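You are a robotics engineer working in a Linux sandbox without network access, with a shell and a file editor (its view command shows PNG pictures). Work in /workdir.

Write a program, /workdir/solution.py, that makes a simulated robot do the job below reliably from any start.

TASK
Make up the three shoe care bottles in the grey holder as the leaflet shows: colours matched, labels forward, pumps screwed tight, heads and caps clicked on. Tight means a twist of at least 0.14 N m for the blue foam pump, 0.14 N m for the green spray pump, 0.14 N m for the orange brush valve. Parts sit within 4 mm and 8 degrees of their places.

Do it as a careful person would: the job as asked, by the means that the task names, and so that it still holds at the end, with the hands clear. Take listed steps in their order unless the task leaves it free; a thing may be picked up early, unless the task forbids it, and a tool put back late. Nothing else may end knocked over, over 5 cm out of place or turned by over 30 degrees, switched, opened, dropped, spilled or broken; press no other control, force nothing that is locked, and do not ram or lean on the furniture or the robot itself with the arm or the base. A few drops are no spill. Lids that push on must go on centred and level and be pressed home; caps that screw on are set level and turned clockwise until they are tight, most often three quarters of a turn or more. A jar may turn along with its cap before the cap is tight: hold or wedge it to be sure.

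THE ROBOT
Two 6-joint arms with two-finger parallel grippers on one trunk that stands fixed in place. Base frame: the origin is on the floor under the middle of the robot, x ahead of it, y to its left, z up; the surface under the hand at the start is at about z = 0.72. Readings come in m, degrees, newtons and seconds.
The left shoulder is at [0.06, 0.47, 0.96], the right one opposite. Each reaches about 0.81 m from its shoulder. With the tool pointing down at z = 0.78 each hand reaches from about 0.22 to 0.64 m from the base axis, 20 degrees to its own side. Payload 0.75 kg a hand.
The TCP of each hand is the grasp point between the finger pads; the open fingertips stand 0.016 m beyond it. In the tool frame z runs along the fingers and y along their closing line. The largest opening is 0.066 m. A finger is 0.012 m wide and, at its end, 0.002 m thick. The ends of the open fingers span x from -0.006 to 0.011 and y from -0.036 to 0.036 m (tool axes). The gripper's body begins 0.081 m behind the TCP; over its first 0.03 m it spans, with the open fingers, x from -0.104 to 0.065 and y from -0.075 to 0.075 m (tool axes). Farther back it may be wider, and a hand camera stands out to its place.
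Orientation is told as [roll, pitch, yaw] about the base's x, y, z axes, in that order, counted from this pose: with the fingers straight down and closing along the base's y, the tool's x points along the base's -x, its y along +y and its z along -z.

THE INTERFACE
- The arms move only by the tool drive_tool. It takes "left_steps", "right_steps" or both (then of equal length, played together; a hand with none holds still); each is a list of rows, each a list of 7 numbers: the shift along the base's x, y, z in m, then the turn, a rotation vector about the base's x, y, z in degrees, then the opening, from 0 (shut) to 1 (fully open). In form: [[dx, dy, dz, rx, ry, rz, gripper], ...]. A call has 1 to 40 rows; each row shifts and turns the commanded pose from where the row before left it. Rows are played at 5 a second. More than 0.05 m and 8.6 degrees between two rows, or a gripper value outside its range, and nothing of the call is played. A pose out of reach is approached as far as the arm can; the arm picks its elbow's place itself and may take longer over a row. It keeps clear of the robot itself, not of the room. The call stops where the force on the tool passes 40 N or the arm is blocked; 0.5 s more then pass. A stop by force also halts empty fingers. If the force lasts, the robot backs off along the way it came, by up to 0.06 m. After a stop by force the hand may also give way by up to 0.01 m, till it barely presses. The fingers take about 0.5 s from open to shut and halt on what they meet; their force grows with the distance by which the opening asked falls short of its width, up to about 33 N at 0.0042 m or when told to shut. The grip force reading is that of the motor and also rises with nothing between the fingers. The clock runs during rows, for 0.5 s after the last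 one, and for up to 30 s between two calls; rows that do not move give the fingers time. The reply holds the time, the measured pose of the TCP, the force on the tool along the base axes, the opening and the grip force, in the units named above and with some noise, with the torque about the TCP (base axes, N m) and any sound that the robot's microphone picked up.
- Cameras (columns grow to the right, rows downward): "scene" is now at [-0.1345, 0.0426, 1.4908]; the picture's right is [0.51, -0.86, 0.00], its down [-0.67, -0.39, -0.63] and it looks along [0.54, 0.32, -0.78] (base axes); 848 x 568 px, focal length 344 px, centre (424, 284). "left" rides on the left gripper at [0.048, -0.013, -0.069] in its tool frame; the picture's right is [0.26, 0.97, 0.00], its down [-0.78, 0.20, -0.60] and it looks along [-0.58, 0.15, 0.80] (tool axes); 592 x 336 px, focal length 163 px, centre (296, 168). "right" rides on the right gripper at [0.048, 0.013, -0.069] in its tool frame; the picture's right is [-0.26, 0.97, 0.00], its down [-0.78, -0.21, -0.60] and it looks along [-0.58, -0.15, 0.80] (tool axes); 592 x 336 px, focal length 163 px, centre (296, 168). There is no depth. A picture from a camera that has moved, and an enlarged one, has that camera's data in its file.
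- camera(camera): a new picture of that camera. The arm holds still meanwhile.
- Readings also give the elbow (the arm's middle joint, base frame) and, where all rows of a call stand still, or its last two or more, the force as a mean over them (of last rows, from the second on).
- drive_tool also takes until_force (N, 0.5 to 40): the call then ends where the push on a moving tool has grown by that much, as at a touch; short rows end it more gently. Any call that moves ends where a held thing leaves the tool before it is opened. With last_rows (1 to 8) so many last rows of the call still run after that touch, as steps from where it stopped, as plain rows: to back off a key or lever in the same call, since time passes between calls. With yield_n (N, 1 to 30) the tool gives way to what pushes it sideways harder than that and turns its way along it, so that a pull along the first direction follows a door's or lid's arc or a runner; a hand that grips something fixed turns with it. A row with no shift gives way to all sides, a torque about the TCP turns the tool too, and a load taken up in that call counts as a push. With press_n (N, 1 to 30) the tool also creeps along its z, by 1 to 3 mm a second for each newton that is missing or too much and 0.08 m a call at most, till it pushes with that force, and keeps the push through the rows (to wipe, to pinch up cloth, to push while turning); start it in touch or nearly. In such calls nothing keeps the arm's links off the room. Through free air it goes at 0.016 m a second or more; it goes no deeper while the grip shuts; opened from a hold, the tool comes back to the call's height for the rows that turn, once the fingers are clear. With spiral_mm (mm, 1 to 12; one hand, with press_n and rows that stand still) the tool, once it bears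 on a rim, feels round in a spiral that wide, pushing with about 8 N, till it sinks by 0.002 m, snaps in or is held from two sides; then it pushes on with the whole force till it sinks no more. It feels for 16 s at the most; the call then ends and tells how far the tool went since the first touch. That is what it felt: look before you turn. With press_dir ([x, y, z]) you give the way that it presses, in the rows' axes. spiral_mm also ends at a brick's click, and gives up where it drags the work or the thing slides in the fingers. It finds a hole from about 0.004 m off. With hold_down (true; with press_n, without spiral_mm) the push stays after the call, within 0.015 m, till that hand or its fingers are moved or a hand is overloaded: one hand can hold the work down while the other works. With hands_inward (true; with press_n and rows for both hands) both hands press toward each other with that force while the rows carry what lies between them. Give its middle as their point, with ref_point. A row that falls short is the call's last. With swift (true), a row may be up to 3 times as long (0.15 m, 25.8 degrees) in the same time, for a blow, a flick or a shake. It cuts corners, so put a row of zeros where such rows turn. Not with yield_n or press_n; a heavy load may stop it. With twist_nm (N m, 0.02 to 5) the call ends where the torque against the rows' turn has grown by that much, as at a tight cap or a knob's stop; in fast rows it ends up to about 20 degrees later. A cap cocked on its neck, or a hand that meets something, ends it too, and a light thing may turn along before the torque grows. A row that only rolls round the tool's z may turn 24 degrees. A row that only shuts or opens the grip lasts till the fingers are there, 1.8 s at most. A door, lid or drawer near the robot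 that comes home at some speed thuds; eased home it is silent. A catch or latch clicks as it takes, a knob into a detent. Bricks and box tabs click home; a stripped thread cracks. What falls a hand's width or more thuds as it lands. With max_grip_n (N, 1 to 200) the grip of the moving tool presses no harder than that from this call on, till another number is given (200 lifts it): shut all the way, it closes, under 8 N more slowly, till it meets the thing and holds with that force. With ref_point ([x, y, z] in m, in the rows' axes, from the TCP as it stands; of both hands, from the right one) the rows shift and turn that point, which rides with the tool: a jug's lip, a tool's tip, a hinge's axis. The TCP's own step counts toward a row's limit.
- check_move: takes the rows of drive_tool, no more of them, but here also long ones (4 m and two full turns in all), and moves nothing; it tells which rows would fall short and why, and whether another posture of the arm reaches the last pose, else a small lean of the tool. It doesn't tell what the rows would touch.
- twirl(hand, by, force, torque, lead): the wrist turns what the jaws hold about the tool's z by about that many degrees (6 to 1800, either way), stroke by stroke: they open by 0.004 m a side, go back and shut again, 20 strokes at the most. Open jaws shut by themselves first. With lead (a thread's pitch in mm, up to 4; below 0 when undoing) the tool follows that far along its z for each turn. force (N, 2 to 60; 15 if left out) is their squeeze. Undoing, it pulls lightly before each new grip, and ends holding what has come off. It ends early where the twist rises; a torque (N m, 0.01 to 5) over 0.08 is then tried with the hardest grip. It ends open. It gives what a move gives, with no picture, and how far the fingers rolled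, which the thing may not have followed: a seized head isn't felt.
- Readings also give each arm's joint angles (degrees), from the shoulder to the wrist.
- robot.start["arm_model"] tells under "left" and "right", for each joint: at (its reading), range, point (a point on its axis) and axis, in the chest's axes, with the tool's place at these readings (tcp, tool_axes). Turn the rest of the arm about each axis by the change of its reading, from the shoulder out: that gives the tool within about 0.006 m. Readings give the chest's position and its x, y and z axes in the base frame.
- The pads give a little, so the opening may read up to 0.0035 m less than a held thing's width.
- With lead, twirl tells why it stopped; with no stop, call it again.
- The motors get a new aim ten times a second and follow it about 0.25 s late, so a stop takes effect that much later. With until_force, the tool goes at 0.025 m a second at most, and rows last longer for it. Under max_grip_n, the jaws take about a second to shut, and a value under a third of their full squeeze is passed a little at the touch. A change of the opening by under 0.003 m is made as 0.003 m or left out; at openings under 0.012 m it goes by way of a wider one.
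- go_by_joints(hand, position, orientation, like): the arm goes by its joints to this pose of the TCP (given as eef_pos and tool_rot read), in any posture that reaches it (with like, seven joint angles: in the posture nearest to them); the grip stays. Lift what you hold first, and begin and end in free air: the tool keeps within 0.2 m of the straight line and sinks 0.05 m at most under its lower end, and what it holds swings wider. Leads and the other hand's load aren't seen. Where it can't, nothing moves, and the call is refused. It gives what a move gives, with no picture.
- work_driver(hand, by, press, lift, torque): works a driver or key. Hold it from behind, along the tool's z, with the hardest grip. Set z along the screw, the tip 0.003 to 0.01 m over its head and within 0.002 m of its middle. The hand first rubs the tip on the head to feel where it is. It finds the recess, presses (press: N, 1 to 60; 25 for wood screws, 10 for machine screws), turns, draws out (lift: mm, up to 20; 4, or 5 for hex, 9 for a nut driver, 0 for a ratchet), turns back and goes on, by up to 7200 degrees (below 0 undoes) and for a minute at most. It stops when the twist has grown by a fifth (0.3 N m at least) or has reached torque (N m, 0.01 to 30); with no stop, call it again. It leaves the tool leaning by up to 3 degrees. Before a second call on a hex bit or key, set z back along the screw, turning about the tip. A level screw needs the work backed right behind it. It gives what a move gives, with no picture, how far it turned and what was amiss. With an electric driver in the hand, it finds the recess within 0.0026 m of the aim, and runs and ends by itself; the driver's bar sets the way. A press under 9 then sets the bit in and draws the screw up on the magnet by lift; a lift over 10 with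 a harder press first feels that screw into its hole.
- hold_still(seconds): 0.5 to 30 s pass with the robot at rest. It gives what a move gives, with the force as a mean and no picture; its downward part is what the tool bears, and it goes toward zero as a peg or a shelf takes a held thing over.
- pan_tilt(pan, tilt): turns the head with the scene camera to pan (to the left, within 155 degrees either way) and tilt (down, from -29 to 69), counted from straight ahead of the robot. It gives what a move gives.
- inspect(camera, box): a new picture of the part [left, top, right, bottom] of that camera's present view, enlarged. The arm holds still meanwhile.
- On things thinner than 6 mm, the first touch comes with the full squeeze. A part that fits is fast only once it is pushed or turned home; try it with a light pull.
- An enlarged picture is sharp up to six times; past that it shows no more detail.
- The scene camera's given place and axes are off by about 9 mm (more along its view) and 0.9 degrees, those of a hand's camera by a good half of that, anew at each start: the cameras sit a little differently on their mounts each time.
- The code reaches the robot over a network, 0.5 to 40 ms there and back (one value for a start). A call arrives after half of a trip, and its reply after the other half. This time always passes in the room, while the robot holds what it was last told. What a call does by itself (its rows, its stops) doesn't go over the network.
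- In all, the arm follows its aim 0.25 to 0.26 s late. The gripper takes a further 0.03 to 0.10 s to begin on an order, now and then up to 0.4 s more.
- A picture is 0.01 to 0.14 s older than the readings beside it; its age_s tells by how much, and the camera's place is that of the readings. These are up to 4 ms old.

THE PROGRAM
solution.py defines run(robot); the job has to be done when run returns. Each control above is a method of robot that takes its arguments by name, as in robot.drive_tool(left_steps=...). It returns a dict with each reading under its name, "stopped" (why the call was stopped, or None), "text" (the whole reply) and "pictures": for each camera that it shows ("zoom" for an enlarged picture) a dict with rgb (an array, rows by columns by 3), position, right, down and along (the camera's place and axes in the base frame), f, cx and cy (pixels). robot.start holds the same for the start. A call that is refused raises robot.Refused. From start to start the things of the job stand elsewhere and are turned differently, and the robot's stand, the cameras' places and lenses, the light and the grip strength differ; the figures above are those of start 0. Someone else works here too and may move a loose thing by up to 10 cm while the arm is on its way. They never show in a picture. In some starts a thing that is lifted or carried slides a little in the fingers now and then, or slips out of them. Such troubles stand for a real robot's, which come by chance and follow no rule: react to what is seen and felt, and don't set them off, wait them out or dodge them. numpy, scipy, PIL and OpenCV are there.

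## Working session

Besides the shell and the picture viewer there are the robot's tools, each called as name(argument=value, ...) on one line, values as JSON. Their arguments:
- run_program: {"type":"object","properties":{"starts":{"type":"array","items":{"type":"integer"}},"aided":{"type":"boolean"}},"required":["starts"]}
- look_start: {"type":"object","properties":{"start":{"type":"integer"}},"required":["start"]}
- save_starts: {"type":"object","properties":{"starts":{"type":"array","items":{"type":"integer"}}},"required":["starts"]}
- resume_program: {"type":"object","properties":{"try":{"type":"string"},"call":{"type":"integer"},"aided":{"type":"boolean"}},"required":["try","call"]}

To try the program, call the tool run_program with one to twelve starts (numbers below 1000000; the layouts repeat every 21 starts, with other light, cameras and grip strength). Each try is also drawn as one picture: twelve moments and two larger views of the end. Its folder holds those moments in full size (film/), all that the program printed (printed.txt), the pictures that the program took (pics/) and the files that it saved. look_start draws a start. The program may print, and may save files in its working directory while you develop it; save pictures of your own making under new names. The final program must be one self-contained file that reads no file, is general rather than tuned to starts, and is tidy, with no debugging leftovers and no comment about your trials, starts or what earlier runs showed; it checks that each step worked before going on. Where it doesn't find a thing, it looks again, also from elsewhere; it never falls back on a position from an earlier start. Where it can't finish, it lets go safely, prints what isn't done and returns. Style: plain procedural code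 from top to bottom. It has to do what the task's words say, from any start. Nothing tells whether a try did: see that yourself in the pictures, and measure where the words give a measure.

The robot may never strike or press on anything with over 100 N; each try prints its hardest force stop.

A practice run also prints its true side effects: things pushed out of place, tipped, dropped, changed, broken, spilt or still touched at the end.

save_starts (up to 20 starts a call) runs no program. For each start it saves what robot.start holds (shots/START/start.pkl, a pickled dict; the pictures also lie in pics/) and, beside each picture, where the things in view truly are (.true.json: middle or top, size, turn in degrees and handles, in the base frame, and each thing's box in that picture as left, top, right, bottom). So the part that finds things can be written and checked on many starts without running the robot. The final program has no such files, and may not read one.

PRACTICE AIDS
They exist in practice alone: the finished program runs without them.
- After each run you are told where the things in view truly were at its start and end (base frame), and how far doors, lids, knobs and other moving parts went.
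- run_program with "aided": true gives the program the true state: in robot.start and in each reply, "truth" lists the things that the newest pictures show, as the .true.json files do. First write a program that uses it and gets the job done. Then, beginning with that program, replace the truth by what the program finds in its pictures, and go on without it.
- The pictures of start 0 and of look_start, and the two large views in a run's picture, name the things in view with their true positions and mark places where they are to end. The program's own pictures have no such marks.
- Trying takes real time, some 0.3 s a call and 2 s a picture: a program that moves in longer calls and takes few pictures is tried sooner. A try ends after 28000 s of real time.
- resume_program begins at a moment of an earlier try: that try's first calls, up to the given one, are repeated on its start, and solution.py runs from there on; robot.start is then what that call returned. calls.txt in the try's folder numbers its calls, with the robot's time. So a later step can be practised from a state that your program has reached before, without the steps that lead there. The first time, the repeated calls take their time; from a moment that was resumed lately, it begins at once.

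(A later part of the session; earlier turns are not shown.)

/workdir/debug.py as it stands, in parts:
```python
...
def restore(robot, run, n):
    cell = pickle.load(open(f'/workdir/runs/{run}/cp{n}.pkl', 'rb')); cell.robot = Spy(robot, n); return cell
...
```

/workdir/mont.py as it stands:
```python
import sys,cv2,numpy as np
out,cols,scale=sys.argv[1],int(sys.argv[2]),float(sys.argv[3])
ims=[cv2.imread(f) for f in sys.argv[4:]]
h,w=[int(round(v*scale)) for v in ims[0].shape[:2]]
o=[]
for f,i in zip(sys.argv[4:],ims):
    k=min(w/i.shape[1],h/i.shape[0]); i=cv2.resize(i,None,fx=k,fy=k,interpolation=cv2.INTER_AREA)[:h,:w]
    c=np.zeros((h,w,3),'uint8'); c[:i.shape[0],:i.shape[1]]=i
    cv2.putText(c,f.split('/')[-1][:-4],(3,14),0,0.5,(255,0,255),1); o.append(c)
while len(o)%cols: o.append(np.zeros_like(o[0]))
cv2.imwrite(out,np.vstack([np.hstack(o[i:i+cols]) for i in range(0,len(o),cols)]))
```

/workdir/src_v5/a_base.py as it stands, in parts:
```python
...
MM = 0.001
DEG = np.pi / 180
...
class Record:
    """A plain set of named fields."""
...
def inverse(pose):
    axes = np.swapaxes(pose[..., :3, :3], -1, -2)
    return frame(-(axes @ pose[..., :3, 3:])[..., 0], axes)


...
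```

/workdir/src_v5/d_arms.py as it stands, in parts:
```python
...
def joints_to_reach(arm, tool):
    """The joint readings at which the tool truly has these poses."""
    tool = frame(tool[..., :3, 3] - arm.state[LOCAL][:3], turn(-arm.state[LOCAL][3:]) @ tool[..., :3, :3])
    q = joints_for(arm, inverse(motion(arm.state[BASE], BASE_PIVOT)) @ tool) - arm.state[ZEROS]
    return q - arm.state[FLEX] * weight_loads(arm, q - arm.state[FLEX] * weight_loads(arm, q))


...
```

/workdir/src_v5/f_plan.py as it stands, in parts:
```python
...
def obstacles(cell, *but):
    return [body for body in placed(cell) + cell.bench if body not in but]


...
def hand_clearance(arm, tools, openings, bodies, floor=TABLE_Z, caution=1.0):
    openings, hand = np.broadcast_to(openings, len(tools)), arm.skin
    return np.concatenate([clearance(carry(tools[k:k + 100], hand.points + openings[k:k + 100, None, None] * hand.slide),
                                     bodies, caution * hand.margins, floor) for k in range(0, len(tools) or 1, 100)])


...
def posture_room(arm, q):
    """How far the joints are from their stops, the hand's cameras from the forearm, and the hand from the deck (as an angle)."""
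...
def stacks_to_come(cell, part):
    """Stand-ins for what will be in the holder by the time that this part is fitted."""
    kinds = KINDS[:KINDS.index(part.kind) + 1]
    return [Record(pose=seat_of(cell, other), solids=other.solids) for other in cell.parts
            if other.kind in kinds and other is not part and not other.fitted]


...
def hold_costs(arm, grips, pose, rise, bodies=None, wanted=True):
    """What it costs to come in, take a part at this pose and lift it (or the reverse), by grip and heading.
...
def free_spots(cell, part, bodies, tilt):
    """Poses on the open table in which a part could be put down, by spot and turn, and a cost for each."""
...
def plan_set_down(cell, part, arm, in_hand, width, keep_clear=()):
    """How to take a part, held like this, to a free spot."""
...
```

```bash
cd /workdir; sed -n 268,312p src/f_plan.py; grep -n "PLAN\|TROUBLE\|in hand\|SEATED" runs/029_start35/log.txt | head -40
```

```text
    def by_way_of(pose, cost, around):
        stages = (grips, pose, start), (part.grips, at_rest(part, pose), end)
        down, up = (np.array([hold_costs(arm, these, there, 0.04, around, np.isfinite(each).any(1))
                              for arm, each in zip(cell.arms, other_end)]) for these, there, other_end in stages)
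        plan = best_hold(cell, grips, start, down, pose)
        plan.cost += cost + RELAY_COST + min(best_hold(cell, part.grips, up, end, pose).cost, 20)
        return plan

    bounds = [by_way_of(*option, None).cost for option in options]
    for tried, k in enumerate(np.argsort(bounds)[:24]):
        if bounds[k] + 0.7 < best.cost and (tried < 8 or best.cost > 20):
            best = min(best, by_way_of(*options[k], bodies), key=lambda plan: plan.cost)
    return best


def seat_costs(cell, part, bodies):
    seat = seat_of(cell, part)
    costs = np.array([hold_costs(arm, part.grips, seat, RISE[part.kind], bodies, part.grips.fits) for arm in cell.arms])
    return costs + 2.0 * likeness(seat @ part.grips.holds, part.failed)


def plan_move(cell, part, bodies, due, keep_clear):
    """How to take a part by a usual grip, to its seat if it is due and else to a free spot."""
    start, best = pick_costs(cell, part, bodies), Record(cost=np.inf)
    if not np.isfinite(start).any():
        return best
    to_come = stacks_to_come(cell, part)
    end = seat_costs(cell, part, bodies if due else fixtures(cell) + to_come)
    if due:
        best = best_hold(cell, part.grips, start, end, seat_of(cell, part))
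        best.final = True
        if best.cost < RELAY_COST + start.min() + end.min() + 1.5 or not np.isfinite(end).any():
            return best
    return plan_relay(cell, part, part.grips, start, end, obstacles(cell, part) + to_come + keep_clear, best)


def pinches(place, genes):
    """The holds, openings and ways out that rows of numbers from 0 to 1 stand for, and a toll for odd ones."""
    low, high, width, across, most_skew, forfeit = place
    spread = 2 * genes.T - 1
    height, skew, lean = low + genes[:, 0] * (high - low), spread[1] * most_skew, spread[2] * (45 if across else 180)
    pads = PAD + np.c_[2.7 * spread[3], 0 * skew, 2.3 * spread[4]] * MM
    holds = frame(np.outer(height * MM, UP), about(2, spread[5] * 2 * np.pi) @ about(0, (across + skew) * DEG))
    holds = holds @ tool_pose(12.5 * MM * UP * bool(across), np.pi * (spread[9] > 0), lean * DEG) @ frame(-pads)
    ways = unit(np.c_[spread[6], 0.4 * spread[7], -np.ones(len(genes))])
62:PLAN blue bottle left cost 0.4 final  w 42.0 lean 30 30 t 72.8
82:in hand [-0.1 -0.5 -0.2 0.5 -0.1 -0.5] 0.9414225941422594 239.0
166:SEATED blue bottle True 0.99 0.74 0.4 0.34
174:PLAN green bottle left cost 4.0 relay  w 42.0 lean 10 10 t 171.1
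192:in hand [1.6 -0.3 1.2 0.2 0 -0.1] 0.9704433497536946 203.0
218:PLAN green bottle left cost 1.4 final  w 42.0 lean 50 50 t 233.9
236:in hand [0.1 -0 0.2 0 0 -0] 0 0
263:TROUBLE the green bottle would not go home 
264:TROUBLE there is no place for the green bottle 
265:TROUBLE there is no place for the green bottle 
266:TROUBLE there is no place for the green bottle 
267:TROUBLE there is no place for the green bottle 
268:TROUBLE there is no place for the green bottle 
269:TROUBLE there is no place for the green bottle 
270:TROUBLE there is no place for the green bottle 
```

```bash
cd /workdir; cat src/c_vision.py | sed -n 1,290p
```

```text
# ---------------------------------------------------------------- pictures and fitting

TONES = COLOURS + ("dark", "light", "white")
LEAST_STEP = np.array([0.07, 0.07, 0.07, 0.10, 0.08, 0.08])


def tone_maps(rgb):
    """For each tone, how strongly each pixel shows it, with the colour cast taken out."""
    image = cv2.GaussianBlur(rgb.astype(np.float32) / 255, (0, 0), 0.7)
    sample = image[::4, ::4].reshape(-1, 3)
    top, low = sample.max(1), sample.min(1)
    greys = sample[(top > 0.25) & (top < 0.97) & (top - low < 0.25 * top)]
    if len(greys) > 200:
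        cast = np.median(greys / greys.mean(1, keepdims=True), axis=0) / (1.025, 1.01, 0.965)
        image = image / cast.astype(np.float32)
    red, green, blue = cv2.split(image)
    top = cv2.GaussianBlur(np.maximum(np.maximum(red, green), blue), (0, 0), 5) + 0.06
    least = np.minimum(np.minimum(red, green), blue)
    light = (red + green + blue) / 3 / top
    maps = [np.minimum(blue - green, 0.67 * (blue - red)) / top,
            np.minimum(green - red, green - blue) / top,
            np.minimum(red - green, 2 * (green - blue) + 0.3 * (red - green)) / top]
    return [np.maximum(m, 0) for m in maps] + [-light, light, least / top]


def lens_of(picture):
    """A picture's camera, with its pose as read: x to the right, y down, z along the view."""
    u, _, vt = np.linalg.svd(np.c_[picture["right"], picture["down"], picture["along"]])
    return Record(pose=frame(picture["position"], u @ vt), f=picture["f"], screens=[],
                  centre=np.array([picture["cx"], picture["cy"]]) - 0.5, size=np.array(np.shape(picture["rgb"])[1::-1]))


def make_view(picture):
    view = lens_of(picture)
    view.maps = tone_maps(np.asarray(picture["rgb"]))
    view.brightness = np.max(picture["rgb"], axis=2).astype(np.float32)
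    view.rgb = np.asarray(picture["rgb"])  #DBG
    return view


def project(view, points):
    local = carry(inverse(view.pose), points)
    depth = local[..., 2]
    return view.centre + view.f * local[..., :2] / np.maximum(depth, 1e-3)[..., None], depth


def rays(view, pixels):
    """Directions through the pixels, one unit long along the view."""
    flat = (np.asarray(pixels, float) - view.centre) / view.f
    return np.concatenate([flat, np.ones(flat.shape[:-1] + (1,))], -1) @ view.pose[:3, :3].T


def on_level(view, pixels, z):
    ray = rays(view, pixels)
    return view.pose[:3, 3] + ray * ((z - view.pose[2, 3]) / np.minimum(ray[..., 2], -1e-6))[..., None]


def in_picture(view, pixels, border=2):
    return np.all((pixels >= border) & (pixels < view.size - border), axis=-1)


def read_map(image, pixels):
    flat = pixels.reshape(-1, 2).astype(np.float32)
    padded = np.zeros((-(-len(flat) // 1024) * 1024 or 1024, 2), np.float32)
    padded[:len(flat)] = flat
    values = cv2.remap(image, padded.reshape(-1, 1024, 2), None, cv2.INTER_LINEAR, borderMode=cv2.BORDER_REPLICATE)
    return values.ravel()[:len(flat)].reshape(pixels.shape[:-1])


def ray_depths(origin, directions, body, piece):
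    """Where each ray enters a solid; infinity if it misses."""
    into = inverse(body.pose)
    start, local = carry(into, origin), directions @ into[:3, :3].T
    depths = np.full(len(local), np.inf)
    offset = piece.middle - start
    near = np.flatnonzero(np.sum(np.cross(unit(local), offset) ** 2, axis=1) < piece.radius ** 2)
    if len(near):
        rate = local[near] @ piece.planes[:, :3].T
        cross = -(piece.planes[:, :3] @ start + piece.planes[:, 3]) / np.where(rate == 0, 1e-12, rate)
        enter = np.where(rate < 0, cross, -np.inf).max(1)
        leave = np.where(rate >= 0, cross, np.inf).min(1)
        hit = (enter < leave) & (leave > 0)
        depths[near[hit]] = enter[hit]
    return depths


def outline(view, points, count):
    """Samples round the outline of a convex set of points: places, pixels, outward normals."""
    pixels, depth = project(view, points)
    keep = depth > 0.012
    points, pixels, depth = points[keep], pixels[keep], depth[keep]
    if len(points) < 3 or np.any(pixels.max(0) < 0) or np.any(pixels.min(0) > view.size):
        return None
    a = cv2.convexHull(pixels.astype(np.float32), returnPoints=False).ravel()
    b = np.roll(a, -1)
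    sides = pixels[b] - pixels[a]
    lengths = np.linalg.norm(sides, axis=1) + 1e-9
    ends = np.cumsum(lengths)
    step = np.clip(ends[-1] / count, 2.0, 12.0)
    along = np.arange(step / 2, ends[-1], step)
    k = np.searchsorted(ends, along)
    part = 1 - (ends[k] - along) / lengths[k]
    a, b = a[k], b[k]
    share = part * depth[a] / (part * depth[a] + (1 - part) * depth[b])
    places = points[a] + share[:, None] * (points[b] - points[a])
    normals = sides[k][:, ::-1] * (1, -1) / lengths[k, None]
    spots = pixels[a] + part[:, None] * sides[k]
    keep = in_picture(view, spots, 4)
    return (places[keep], spots[keep], normals[keep]) if keep.any() else None


def visible_edges(view, bodies, others):
    """The bodies' edges that should show in the view, given everything that can hide them."""
    eye = view.pose[:3, 3]
    found, pieces = [], []
    for index, body in enumerate(bodies):
        facing = [m for m in body.marks
                  if unit(carry(inverse(body.pose), eye) - m.points.mean(0)) @ m.normal > 0.2]
        for piece in [s for s in body.solids if s.tone] + facing:
            samples = outline(view, carry(body.pose, piece.points), 70)
            if samples is not None:
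                tags = (index, TONES.index(piece.tone), len(pieces), hasattr(piece, "normal"))
                found.append(np.c_[samples[0], samples[1], samples[2], np.tile(tags, (len(samples[0]), 1))])
                pieces.append(piece)
    table = np.vstack(found) if found else np.zeros((0, 11))
    owner, tone, source, flat = table[:, 7:].T.astype(int)
    pixels, normals = table[:, 3:5], table[:, 5:7]
    depth = np.tile(project(view, table[:, :3])[1], 2)
    probes = rays(view, np.vstack([pixels + 2.5 * normals, pixels - 1.5 * normals]))
    hidden = np.zeros(len(probes), bool)
    behind, behind_tone = np.full(len(probes), np.inf), np.full(len(probes), -1)
    numbers = {piece: k for k, piece in enumerate(pieces)}
    for body in bodies + [b for b in others + view.screens if b not in bodies]:
        own_mark = np.tile((flat == 1) & np.array([b is body for b in bodies], bool)[owner], 2)
        for piece in body.solids:
            hits = ray_depths(eye, probes, body, piece)
            hits[(np.tile(source, 2) == numbers.get(piece, -1)) | own_mark] = np.inf
            hidden |= hits < depth - 0.3 * MM
            nearer = hits < behind
            behind[nearer], behind_tone[nearer] = hits[nearer], TONES.index(piece.tone) if piece.tone else -1
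    count = len(table)
    keep = ~hidden[:count] & ~hidden[count:] & (behind_tone[:count] != tone)
    visible_edges.pieces = [pieces[k] for k in source[keep]]  #DBG
    return Record(places=table[keep, :3], normals=normals[keep], owner=owner[keep], tone=tone[keep])


def edge_steps(view, tone, inner, outer):
    """How well the pairs of pixels look like the two sides of an edge of each tone, from 0 up."""
    steps = np.zeros(inner.shape[:-1], np.float32)
    for k in np.unique(tone):
        inside, outside = read_map(view.maps[k], inner[tone == k]), read_map(view.maps[k], outer[tone == k])
        step = (inside - outside) / LEAST_STEP[k]
        steps[tone == k] = step * (outside < 0.8 * inside) if k < len(COLOURS) else step
    return np.maximum(steps, 0)


def match_edges(view, pixels, normals, tone, reach):
    """For each expected edge, how far along its normal the picture shows it (nan: not at all)."""
    reach = np.maximum(reach, 2.5)[:, None]
    offsets = np.linspace(-1, 1, 33) * reach
    gap = np.maximum(1.25, reach / 10)
    line = pixels[:, None] + offsets[..., None] * normals[:, None]
    across, along = (gap * normals)[:, None], (normals[:, ::-1] * (1, -1))[:, None]
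    steps = sum(edge_steps(view, tone, line - across + s * along, line + across + s * along) for s in (-0.7, 0.7)) / 2
    before, here, after = steps[:, :-2], steps[:, 1:-1], steps[:, 2:]
    peaks = (here >= before) & (here > after) & (here > 0.5) & in_picture(view, line[:, 1:-1])
    merit = peaks * np.minimum(here, 3) ** 0.7 * np.exp(-(offsets[:, 1:-1] / reach) ** 2)
    rows, best = np.arange(len(pixels)), merit.argmax(1)
    a, b, c = before[rows, best], here[rows, best], after[rows, best]
    found = offsets[rows, best + 1] + (a - c) / np.minimum(a - 2 * b + c, -1e-6) * reach[:, 0] / 32
    return np.where(merit[rows, best] > 0, found, np.nan)


def likely(shift_mm, turn_deg, axes=np.eye(3)):
    """The covariance of a motion, from how far along and about each axis it is likely to go."""
    both = np.kron(np.eye(2), axes)
    sigma = np.r_[np.broadcast_to(shift_mm, 3) * MM, np.broadcast_to(turn_deg, 3) * DEG] + 1e-6
    return both * sigma ** 2 @ both.T


def mover(members, pivot, spread):
    """Views or bodies that may move as one."""
    return Record(members=members, pivot=np.array(pivot, float), twist=np.zeros(6), spread=spread)


def edge_residuals(view, bodies, others, reach_mm):
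    edges = visible_edges(view, bodies, others)
    edges.pixels, edges.depth = project(view, edges.places)
    edges.scale = view.f * MM / np.maximum(edges.depth, 0.05)
    edges.miss = match_edges(view, edges.pixels, edges.normals, edges.tone, reach_mm * edges.scale)
    return edges


def fit(views, bodies, others, movers, reaches):
    """Moves the movers till the bodies' edges lie on those in the views.

    Each mover is left with its twist and the covariance that remains. Returns, per body, how many
    edge samples should show and how many do.
    """
    starts = {member: member.pose for mv in movers for member in mv.members}
    prior = np.zeros((6 * len(movers),) * 2)
    for k, mv in enumerate(movers):
        prior[6 * k:6 * k + 6, 6 * k:6 * k + 6] = np.linalg.inv(mv.spread)
    twist, normal = np.ravel([mv.twist for mv in movers]), prior

    def apply_twists():
        for member, pose in starts.items():
            member.pose = pose
        for k, mv in enumerate(movers):
            mv.twist = twist[6 * k:6 * k + 6]
            for member in mv.members:
                member.pose = motion(mv.twist, mv.pivot) @ member.pose

    apply_twists()
    for reach in reaches:
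        rows, misses, noise, gate = [], [], [], []
        for view in views:
            edges = edge_residuals(view, bodies, others, reach)
            seen = ~np.isnan(edges.miss)
            flat = np.sum(edges.normals * (edges.pixels - view.centre), axis=1) / view.f
            pull = np.c_[edges.normals, -flat] @ view.pose[:3, :3].T * (view.f / edges.depth)[:, None]
            jacobian = np.zeros((len(pull), len(prior)))
            for k, mv in enumerate(movers):
                moves = np.array([body in mv.members for body in bodies], float)[edges.owner]
                moves -= view in mv.members
                lever = edges.places - mv.pivot - mv.twist[:3]
                jacobian[:, 6 * k:6 * k + 6] = np.c_[pull, np.cross(lever, pull)] * moves[:, None]
            rows.append(jacobian[seen])
            misses.append(edges.miss[seen])
            noise.append((np.hypot(1.0, 0.5 * edges.scale) * np.where(edges.tone < 3, 1, 1.6))[seen])
            gate.append(np.maximum(0.7, 0.3 * reach * edges.scale)[seen])
        rows, misses, noise, gate = map(np.concatenate, (rows, misses, noise, gate))
        step = np.zeros(len(prior))
        for widen in (3, 2, 1.4, 1, 1):
            weight = 1 / (1 + ((misses - rows @ step) / (gate * widen)) ** 2) ** 2 / np.maximum(noise, gate) ** 2
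            normal = prior + rows.T * weight @ rows
            step = np.linalg.solve(normal, rows.T * weight @ misses - prior @ twist)
        twist += step
        apply_twists()
    expected, agreed = np.zeros(len(bodies)), np.zeros(len(bodies))
    for view in views:
        edges = edge_residuals(view, bodies, others, 1.5)
        good = np.abs(np.nan_to_num(edges.miss, nan=99)) < np.maximum(1.25, 0.8 * edges.scale)
        view.tally = (good.sum(), len(good))  #DBG
        expected += np.bincount(edges.owner, minlength=len(bodies))
        agreed += np.bincount(edges.owner[good], minlength=len(bodies))
    for k, mv in enumerate(movers):
        mv.remains = np.linalg.inv(normal)[6 * k:6 * k + 6, 6 * k:6 * k + 6]
    return Record(expected=expected, agreed=agreed, share=agreed / np.maximum(expected, 1))


def motion_scores(view, edges, motions, blur):
    """Scores each of the motions by how well the moved edges lie on the picture's, within a blur in pixels."""
    if not len(edges.places):
        return np.zeros(len(motions))
    pick = slice(None, None, len(edges.places) // 250 + 1)
    pixels = project(view, carry(motions, edges.places[pick]))[0].swapaxes(0, 1)
    across = blur * edges.normals[pick, None]
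    steps = edge_steps(view, edges.tone[pick], pixels - across, pixels + across)
    return np.mean(np.minimum(steps, np.where(edges.tone[pick] < 3, 3, 2)[:, None]) * in_picture(view, pixels), axis=0)


def search(views, bodies, others, spread, pivot, reach_mm):
    """The motion, within a spread, that best lays the bodies on the pictures."""
    draws, twist = np.random.default_rng(0).normal(size=(2000, 6)) @ np.linalg.cholesky(spread).T, np.zeros(6)
    sights = [(view, visible_edges(view, bodies, others)) for view in views]
    for scale, share in ((1.3, 1), (0.45, 0.7), (0.15, 0.4)):
        twists, scores = twist + scale * draws, np.zeros(len(draws))
        axes = Rotation.from_rotvec(twists[:, 3:]).as_matrix()
        motions = frame(pivot + twists[:, :3] - axes @ pivot, axes)
        for view, edges in sights:
            if len(edges.places):
                blur = share * reach_mm * MM * view.f / np.median(project(view, edges.places)[1])
                scores += len(edges.places) * motion_scores(view, edges, motions, max(blur, 1.5))
        twist = twists[scores.argmax()] if scores.any() else twist
    return twist


def clear_sight(view, points, bodies):
    """Which of the points the camera sees, with none of the bodies in the way."""
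    pixels, depth = project(view, points)
    seen = in_picture(view, pixels, 4) & (depth > 0.03)
    eye = view.pose[:3, 3]
    for body in bodies + view.screens:
        for piece in body.solids:
            seen[seen] = ray_depths(eye, points[seen] - eye, body, piece) > 0.995
    return seen
```

```bash
cd /workdir; sed -n 216,263p runs/029_start35/log.txt | cut -c1-260; cat debug.py | head -120
```

```text
front label blue bottle 37.0 35.0
CHECKPOINT 138 stock
PLAN green bottle left cost 1.4 final  w 42.0 lean 50 50 t 233.9
  #139  242.4 l 28 [374.1 229.6 828.4] w63.3 g 0.1 F [0.3 -1 0.5] T [-0.02 -0.04 0.05]  
      err [-0.05 0.03 -0.23 -0.15 0.06 0.45] way [-1 1 -1 1 -1 -1] [0.2 -1.2 0.4]
FIT 33 l[-0.2 0 0.1 0.1 0 -0.1]  Ho:32/49 bB:12/14 gB:83/90 oB:39/41 V l166/194 gB[-0.7 0.5 -0 0 0 0.9]
room 19.9 20.0 opening 62.5
  #141  244.3 l  6 [384.9 237.1 817] w63.3 g 0.0 F [-0.3 0 -0.7] T [-0.02 0.03 -0.05]  
      err [0.01 -0.07 -0.02 -0.14 -0.05 0.42] way [1 1 -1 1 -1 -1] [-0.1 -0.1 0.2]
FIT 34 l[-0.1 -0.3 0 0 -0 -0]  Ho:4/24 bB:11/11 gB:95/95 oB:30/30 V l140/160
room 19.9 20.0 opening 62.5
    settled True 0 0.9
  #143  247.9 l 11 [416.7 255.6 786.2] w63.3 g 0.1 F [0.2 0.4 0.6] T [0.02 0.08 0.01] {'until_force': 22} 
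      err [-0.04 0.05 -0.12 -0.04 0.07 -0.01] way [1 1 -1 1 -1 -1] [0.2 -0.5 0.1]
    settled True 0 0.5
at grip [0.2 -0.5 0.1 -0 -0.1 0]
  #144  249.4 l  4 [416.7 255.6 786.3] w41.4 g 33.0 F [0.3 0 0.6] T [0.01 0 0.02] {'max_grip_n': 200} 
  #145  251.8 l  9 [416.5 256.1 823.4] w41.4 g 33.1 F [0.5 -2.1 -1.3] T [0.04 0.04 0]  
      err [0.06 0.35 0.06 0.18 -0.22 -0.21] way [1 -1 1 -1 1 1] [-0.2 0.5 -2.9]
FIT 35 l[-0.3 0.3 -0.2 0 0 -0]  gB:29/97 oB:28/28 V l57/125 gB[0.6 0.8 0.1 0.4 0.5 -0.3]
in hand [0.1 -0 0.2 0 0 -0] 0 0
  #147  259.5 l 31 [534.1 37.4 841.2] w41.4 g 33.1 F [-2.3 2 -0.6] T [-0.07 0.13 0.03]  
      err [-1.19 -0.01 0.06 -0.23 0.13 -0.29] way [1 1 -1 -1 -1 1] [-9.9 -9.7 -0.8]
  #148  261.9 l  8 [541.8 43.5 843] w41.4 g 32.4 F [-0.3 -1.3 1.1] T [0.03 0.25 -0.03]  
      err [-0.35 0.03 -0.1 0.3 -0.16 -0.17] way [-1 1 -1 1 1 -1] [-2 -3.8 1]
watch 1153 [1.89 75 22 0.27] [1.59 72 21 0.35] own 12
  #149  269.4 r 33 [532.3 -124.2 847.8] w66.1 g 0.1 F [0.6 -0.4 -0.5] T [0.06 0.03 -0.01]  
      err [-0.04 0.1 0.02 -0.11 0.05 0.08] way [1 1 -1 1 -1 -1] [-0.3 -0.5 -1.2]
FIT 36 l[-0.1 -0 -0.1 0 0 -0] r[1 0.4 -1.6 0 -0.3 -0]  Ho:129/152 R:70/70 bB:0/4 gB:1/54 oB:26/60 gP:49/52 bC:26/59 V r301/451
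  refit orange bottle -8 0.43 [0 0 0 0 0 0] -12 0.45 [0.4 -0.8 -0.1 -0 0 0.5] -24 0.43 [0.2 -0.4 0 0 0 -0.2]
  refit blue cap 11 0.60 [0 0 0 0 0 0] -11 0.46 [0.2 2.2 -0.1 -0 -0 0] -21 0.46 [0.3 2 -0.1 0 0 -0]
FIT 37 l[1 0 -0.3 0 -0.1 -0.1] r[0 -0.2 -0.1 0 -0 0]  Ho:187/246 bB:66/74 gB:6/169 oB:14/45 V l133/254 r140/280
  refit green bottle -157 0.04 [0 0 0 0 0 0] -108 0.15 [1.5 -3.6 9.6 -5.6 -2.6 2.7] -87 0.17 [-3.8 -1.7 16.6 -1.4 -6.3 -1] 50 0.89 [-58.3 -2.2 -11.6 -2 42.6 -0.4]
  refit orange bottle -9 0.37 [0 0 0 0 0 0] 11 0.76 [2 -6.6 -0 -0 -0 23.9]
CHECKPOINT 152 hover green bottle
  #153  272.6 l  6 [543.8 42.3 851.6] w41.4 g 33.3 F [1.7 -2.2 -2.2] T [0 -0.05 0.04]  
      err [0.04 0.46 -0.44 0.15 -0.23 -0.12] way [1 -1 -1 -1 1 1] [1.2 -1.1 -2]
FIT 38 l[0.1 -0 -0.7 0.1 -0 0.1] r[-0.2 -0.2 -0.1 0 -0.1 0]  Ho:205/230 bB:138/140 gB:131/143 oB:36/54 bC:1/5 V l249/253 r262/319
  #156  274.5 l  5 [544.6 41.7 854.1] w41.4 g 33.4 F [1.9 -1.8 -2.4] T [0.04 -0.02 0.05]  
      err [-0.02 0.42 -0.28 0.39 -0.1 -0.64] way [1 -1 -1 -1 1 1] [0.7 -0.7 -2.2]
FIT 39 l[-0 0.2 0.5 0.1 -0.1 0.1] r[-0 -0.1 -0 0 -0 0]  Ho:193/222 bB:139/141 gB:128/140 oB:33/52 V l242/246 r251/309
  #159  276.5 l  5 [546 41.1 859.3] w41.4 g 33.0 F [1.3 -1.6 -1.3] T [0.03 0.03 0.01]  
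      err [-0.02 0.4 -0.63 0.11 0.29 -0.09] way [1 -1 -1 -1 1 1] [1 -0.6 -0.3]
FIT 40 l[-0 -0.2 -0.5 -0.1 0 -0] r[-0.1 -0.1 -0.2 0 -0 0]  Ho:189/216 bB:139/142 gB:128/139 oB:32/48 V l232/237 r256/308
  #162  278.4 l  5 [545.9 40.1 860] w41.4 g 33.2 F [1.5 -2 -1.4] T [-0.01 -0.04 0.01]  
      err [-0.02 0.48 -0.27 -0.08 -0.17 0.05] way [1 -1 -1 -1 1 1] [-0.1 -1 -3.8]
FIT 41 l[0 0.1 -0 -0 -0 -0] r[-0 -0.1 -0.1 0.1 -0 0]  Ho:182/217 bB:138/142 gB:129/139 oB:31/45 V l232/237 r248/306
TROUBLE the green bottle would not go home 
import pickle, traceback, time as _time
np.set_printoptions(precision=2, suppress=True, linewidth=170, formatter={'float': lambda v: '%g' % round(v, 2)})
_LOG = []
def log(*a):
    if not _LOG: _LOG.append(open('log.txt', 'w', buffering=1))
    print(*a, file=_LOG[0])
def tw(t): return np.r_[t[:3] / MM, t[3:] / DEG].round(1)
KNOWN = ('time:', 'chest ', 'head pan') + tuple(a + '_' + b for a in ('left', 'right') for b in ('eef_pos', 'tool_rot', 'ft_force', 'wrist_torque', 'width', 'grasp_force', 'joint angles', 'elbow', 'mean force')) + ('left joints allow', 'right joints allow')
def trace(cell, arm, what, n, options):
    r = cell.reply
    extra = [l for l in r['text'].splitlines() if not l.startswith(KNOWN + ('stopped in', 'stops so far')) and l.strip()]
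    log(f"  #{cell.robot.n} {r['time']:6.1f} {arm.name[0]} {n:2d}", (arm.tool[:3, 3] / MM).round(1), 'w%.1f' % (arm.width / MM), 'g', r[arm.name + '_grasp_force'], 'F', arm.force, 'T', arm.torque, options or '', r['stopped'] or '', *extra)
class Spy:
    def __init__(self, robot, n=0): self.robot, self.n, self.start, self.Refused, self.moves = robot, n, robot.start, robot.Refused, []
    def __getattr__(self, name):
        def call(**k):
            r = getattr(self.robot, name)(**k); self.n += 1
            if name == 'drive_tool':
                with open('moves.pkl', 'ab') as f: pickle.dump((self.n, k, {a: b for a, b in r.items() if a not in ('truth', 'pictures')}), f)
            return r
        return call
import sys, types
_m = types.ModuleType('recmod'); _m.Record = Record; Record.__module__ = 'recmod'; sys.modules['recmod'] = _m
def checkpoint(cell, name=''):
    spy = cell.robot; cell.robot = None
    pickle.dump(cell, open(f'cp{spy.n}.pkl', 'wb')); cell.robot = spy; log('CHECKPOINT', spy.n, name)
def restore(robot, run, n):
    cell = pickle.load(open(f'/workdir/runs/{run}/cp{n}.pkl', 'rb')); cell.robot = Spy(robot, n); return cell
def overlay(view, bodies, others=[], k=1, reach=1.5):
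    im = cv2.resize(view.rgb, None, fx=k, fy=k, interpolation=cv2.INTER_CUBIC)[..., ::-1].copy()
    e = edge_residuals(view, bodies, others, reach)
    for p, m, s in zip(e.pixels, e.miss, e.scale):
        col = (255, 0, 255) if np.isnan(m) else (0, 255, 255) if abs(m) < max(1.25, .8 * s) else (0, 0, 255)
        x, y = np.round((p + .5) * k - .5).astype(int); im[max(y, 0):y + 2, max(x, 0):x + 2] = col
    return im
def grid(ims, cols, path='/workdir/v/a.png'):
    h = max(i.shape[0] for i in ims); w = max(i.shape[1] for i in ims); o = []
    for i in ims:
        c = np.zeros((h, w, 3), 'uint8'); c[:i.shape[0], :i.shape[1]] = i; o.append(c)
    while len(o) % cols: o.append(np.zeros_like(o[0]))
    cv2.imwrite(path, np.vstack([np.hstack(o[i:i + cols]) for i in range(0, len(o), cols)]))
def short(b): return (b.colour[0] if b.colour else '') + b.kind[0].upper() + ('o' if b.kind == 'holder' else '')
def note_fit(cell, views, shown, result, hands, head, movers):
    cell.fits = getattr(cell, 'fits', 0) + 1
    big = [f"{short(m.members[0])}{tw(m.twist)}" for m in movers if np.abs(tw(m.twist)).max() > 0.7]
    log(f"FIT {cell.fits}", *[f"{a.name[0]}{tw(h.twist)}" for a, h in hands.items()], 's%s' % tw(head.twist) if head.members else '', ' '.join(f"{short(b)}:{int(a)}/{int(n)}" for b, a, n in zip(shown, result.agreed, result.expected) if n > 0), 'V', *['%s%d/%d' % (v.arm.name[0] if v.arm else 's', *v.tally) for v in views], *big)
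    if getattr(cell, 'draw', True): grid([overlay(v, shown) for v in views], 2 if len(views) < 5 else 3, f'fit{cell.fits:03d}.jpg')
def note_guess(cell, part, own, result, k):
    log('  guess', part.name, 'view', k, (core(part) / MM).round(0), part.pose[:3, 2], 'own %.2f' % own.share[0], 'all %d/%d' % (result.agreed[0], result.expected[0]))
def true_things(cell):
    truth = cell.robot.camera(camera='scene').get('truth') or []; out = {}
    for t in truth:
        n = t['name']; c = [k for k in COLOURS if k in n]
        kind = 'bottle' if 'bottle' in n else 'cap' if 'cap' in n else 'head' if ('head' in n or 'button' in n) else 'pump' if ('pump' in n or 'valve' in n) else None
        if c and kind and 'size' in t and not (kind == 'bottle' and t['size'][2] > 0.11): out[c[0] + ' ' + kind] = t
        if n == 'yellow tray': out['H'] = np.array([t['centre'][0] + .063, t['centre'][1] - .375, .72])
    return out
def compare(cell, tag='', only=None):
    if 'truth' not in cell.robot.start: return {}
    T = true_things(cell)
    if 'H' in T: cell.H = T['H']
    if not hasattr(cell, 'H'): return T
    out = []
    for p in only or cell.parts:
        t = T.get(p.name)
        if t and p.pose is not None:
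            h = hull_points(p); mid = carry(inverse(cell.holder.pose) @ p.pose, (h.max(0) + h.min(0)) / 2)
            e = f"{short(p)}{((mid - (np.array(t['centre']) - cell.H)) / MM).round(1)}"
            if p.kind == 'bottle': e += 'y%.0f' % (wrap(heading((inverse(cell.holder.pose) @ p.pose)[:3, 0]) - (t['yaw'] + 90) * DEG) / DEG)
            if only: e += f" true{((np.array(t['centre']) - cell.H) / MM).round(1)} yaw{t['yaw']} tilt{t['tilt']} mine tilt%.1f" % (np.arccos(p.pose[2, 2]) / DEG)
            out.append(e)
    log('TRUTH', tag, *out); return T
def snap(cell, name, arm=None, points=None):
    v = take_view(cell, arm, points); cv2.imwrite(name + '.jpg', v.rgb[..., ::-1]); return v
def note_end(part, view, points, normal, sign, slant, bodies):
    if slant < 0.15: return
    R = part.solids[0].points[:, 0].max(); g = np.linspace(-1.3, 1.3, 64) * R
    P = points[0] + g[:, None, None] * part.pose[:3, 0] + g[None, :, None] * part.pose[:3, 1]; px = project(view, P)[0].astype(np.float32)
    if not in_picture(view, px[32, 32]): return
    patch = cv2.remap(view.rgb, px[..., 0], px[..., 1], cv2.INTER_LINEAR)
    with open('ends.pkl', 'ab') as f: pickle.dump(dict(name=part.name, sign=sign, slant=slant, scale=view.f * MM / np.linalg.norm(view.pose[:3, 3] - points[0]), clear=clear_sight(view, points, bodies).mean(), patch=patch, cam=view.arm.name if view.arm else 'scene', axis=part.pose[:3, 2].copy(), share=getattr(part, 'share', 0)), f)
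```

```bash
cd /workdir; cat t54.py; python3 t54.py 2>&1 | tail -50; python3 mont.py v/a.png 2 1 runs/029_start35/fit034.jpg runs/029_start35/fit035.jpg
```

```text
import re,glob,numpy as np
for f in sorted(glob.glob('runs/02[5689]_start*/log.txt')):
    cur=None; out=[]
    for n,l in enumerate(open(f),1):
        if l.startswith('PLAN'): cur=' '.join(l.split()[1:3]); held=False
        if l.startswith('in hand'):
            held=True; v=[float(x) for x in re.search(r'\[(.*?)\]',l).group(1).split()]; sh,ex=l.split(']')[1].split()
            if float(sh)<0.6 or np.abs(v[:3]).max()>4: out.append(f'{n} inhand {cur} {v} {float(sh):.2f} {ex}')
        if l.startswith('SEATED') or l.startswith('put down') or l.startswith('TROUBLE'): held=False
        if 'slipped' in l: out.append(f'{n} SLIP {cur}')
        if l.startswith('  refit') and cur and cur in l and held:
            t=re.findall(r'(-?\d+) (\d\.\d\d) \[(.*?)\]',l); b=max(t,key=lambda x:int(x[0]))
            if np.abs([float(x) for x in b[2].split()]).max()>2: out.append(f'{n} refit {cur} {t[0][1]}->{b[1]} [{b[2]}]')
    if out: print(f[5:-8], *out, sep='\n   ')
   271 SLIP green bottle
   366 inhand orange bottle [7.3, 0.5, 32.6, -0.5, 0.6, 0.9] 0.99 239.0
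   1562 inhand orange cap [-0.6, -0.0, 0.1, -0.0, -0.2, -0.0] 0.00 0
028_start23
   86 inhand blue pump [-6.3, -0.9, -6.0, 0.4, -11.4, 0.4] 0.83 288.0
   202 inhand green bottle [-1.1, -0.3, 4.5, -0.1, -0.6, 0.4] 0.95 145.0
   952 refit orange pump 0.62->0.67 [0.1 0.1 4.7 -0 0.1 0]
028_start24
   1236 inhand green cap [-0.4, -0.3, 0.8, 0.3, -0.1, 0.5] 0.59 46.0
028_start25
   430 inhand blue pump [-1.0, 10.2, 2.8, -7.1, 1.3, 11.4] 0.08 236.0
028_start26
   123 inhand orange cap [1.5, -3.3, 1.7, 7.3, 1.0, -1.8] 0.49 53.0
028_start27
   682 inhand blue pump [-1.5, -0.2, 0.6, -0.1, 0.9, 0.1] 0.54 177.0
   1445 SLIP blue head
028_start29
   1252 inhand orange head [-0.4, -0.0, -0.0, 0.0, 0.2, 0.1] 0.00 0
028_start30
   629 inhand green pump [-1.1, -0.3, 0.1, 0.0, -0.0, -0.2] 0.60 183.0
028_start31
   1593 inhand blue cap [-2.1, -6.9, 0.7, 9.7, -0.2, 6.9] 0.80 46.0
   1831 inhand orange cap [0.1, -0.8, 0.8, 0.4, -0.8, -0.1] 0.59 46.0
028_start32
   1132 inhand green head [-3.4, -6.3, 1.9, 18.2, 0.8, 14.7] 1.00 28.0
029_start35
   236 inhand green bottle [0.1, -0.0, 0.2, 0.0, 0.0, -0.0] 0.00 0
   248 refit green bottle 0.04->0.89 [-58.3 -2.2 -11.6 -2 42.6 -0.4]
029_start39
   460 refit green pump 0.51->0.57 [-1.9 -0.9 -0.5 -0.1 2.9 0]
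029_start40
   1079 inhand orange head [0.6, 0.0, 0.5, -0.3, 0.3, -0.4] 0.00 0
   1436 inhand blue cap [-6.1, -7.8, -0.8, 9.2, -12.6, 13.5] 0.79 83.0
   1582 inhand green cap [0.3, -0.0, 0.1, 0.1, 0.2, 0.2] 0.00 0
   1658 inhand orange cap [0.1, 0.9, 1.1, -0.1, 0.2, 0.2] 0.50 48.0
029_start41
   155 inhand green pump [-21.4, -8.8, -6.7, 5.2, -41.2, -7.5] 0.94 342.0
   164 refit green pump 0.25->0.74 [-2.4 1.4 -5.2 -14 -7.9 -0.2]
   303 inhand green bottle [-0.5, 0.5, 0.3, -0.9, -0.6, 0.2] 0.25 124.0
   1075 inhand green pump [-0.9, 0.0, 0.6, -0.4, -0.1, -0.1] 0.00 0
   1228 inhand blue head [0.5, -4.6, 2.9, 18.1, 0.5, 1.2] 0.82 57.0
   1665 SLIP orange cap
029_start42
   355 SLIP orange bottle
029_start43
   1650 inhand orange cap [-0.0, 0.0, -0.9, -0.1, -0.2, -0.4] 0.00 0
029_start44
   1044 inhand green head [0.5, -4.3, 1.3, 12.1, -0.2, 10.8] 0.78 32.0
   1090 inhand green head [0.6, -0.0, -0.0, 0.3, 0.2, 0.2] 0.00 0
   1267 refit blue cap 0.65->0.81 [1.7 0 -0.1 0.2 -2.4 -0]
```

View /workdir/v/a.png

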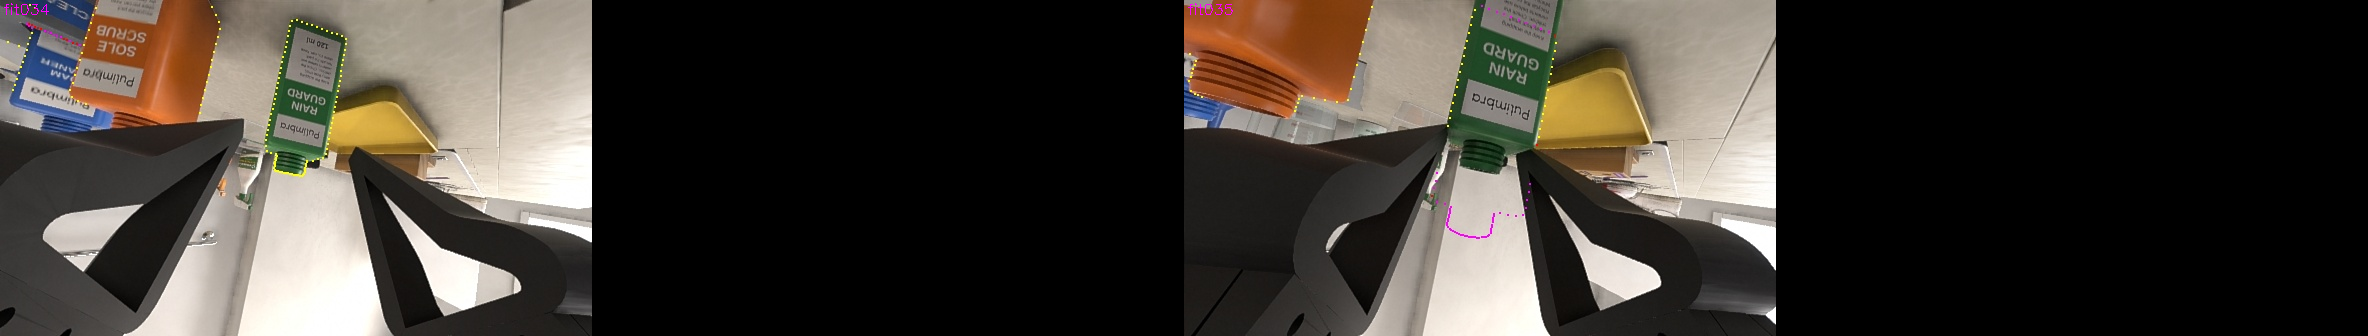

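```bash
cd /workdir; export OMP_NUM_THREADS=1; cat dev.py; cat > t58.py <<'EOF'
from dev import *
import time
cell=restore(Record(start={},Refused=0),'029_start35',152)
arm=cell.arms[0]; part=arm.load
print(arm.in_hand, arm.width, part.pose, arm.tool)
t=time.time()
plan=plan_set_down(cell,part,arm,arm.in_hand,arm.width+1.5*MM); print(plan.cost,time.time()-t)
bodies=obstacles(cell,part)+stacks_to_come(cell,part)
poses,costs=free_spots(cell,part,bodies,0)
holds=inverse(arm.in_hand)[None]
grips=Record(holds=holds[None],width=np.array([arm.width+1.5*MM]),cost=np.zeros(1))
ok=np.argwhere(np.isfinite(costs)); print(len(ok))
tools=poses[tuple(ok.T)]@holds[0]
q=joints_to_reach(arm,tools); room=posture_room(arm,q)
print('tool z',tools[0,2,2],tools[0,2,1],'reach',(room>2.5*DEG).sum())
good=room>2.5*DEG
hc=hand_clearance(arm,tools[good],arm.width+8*MM,bodies)
print(np.percentile(hc/MM,[0,25,50,75,100]))
n=0
for k in np.flatnonzero(good)[hc>0]:
    c=hold_costs(arm,grips,poses[tuple(ok[k])],0.04,bodies)
    if np.isfinite(c).any(): n+=1; (n<8) and print(poses[tuple(ok[k])][:3,3],c)
print(n)
EOF
python3 t58.py
```

```text
import glob,pickle,sys,time,json,os
exec(''.join(open(f).read() for f in sorted(glob.glob('/workdir/src/*.py')))+'\n'+open('/workdir/debug.py').read())
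def truth_things(truth):
    out={}
    for t in truth:
        n=t['name']; c=[k for k in COLOURS if k in n]
        if not c: continue
        kind='bottle' if 'bottle' in n else 'cap' if 'cap' in n else 'head' if ('head' in n or 'button' in n) else 'pump' if ('pump' in n or 'valve' in n) else None
        if kind is None or 'size' not in t: continue
        if kind=='bottle' and t['size'][2]>0.11: continue
        b=thing(kind,c[0]); b.truth=t
        b.pose=frame(np.array(t['centre'])-UP*t['size'][2]/2,about(2,(t['yaw']+90)*DEG))
        out[b.name]=b
    return out
[[0.05 0.02 -1 0.09]
 [-0.01 1 0.02 -0]
 [1 0.01 0.05 0.01]
 [0 0 0 1]] 0.0414 [[0.74 -0.02 0.67 0.49]
 [-0 1 0.03 0.04]
 [-0.67 -0.02 0.74 0.76]
 [0 0 0 1]] [[-0.64 -0.01 0.77 0.54]
 [-0.01 1 0.01 0.04]
 [-0.77 -0 -0.64 0.84]
 [0 0 0 1]]
inf 1.7248754501342773
3144
tool z 0.047353107660009795 0.018391095509971048 reach 143
[-23.14 -13.9 -2.7 4.51 20]
[0.37 0.13 0.72] [[1.69]]
[0.45 0.28 0.72] [[2.88]]
[0.47 0.29 0.72] [[1.94]]
[0.5 0.04 0.72] [[2.43]]
[0.5 0.09 0.72] [[2.41]]
5
```

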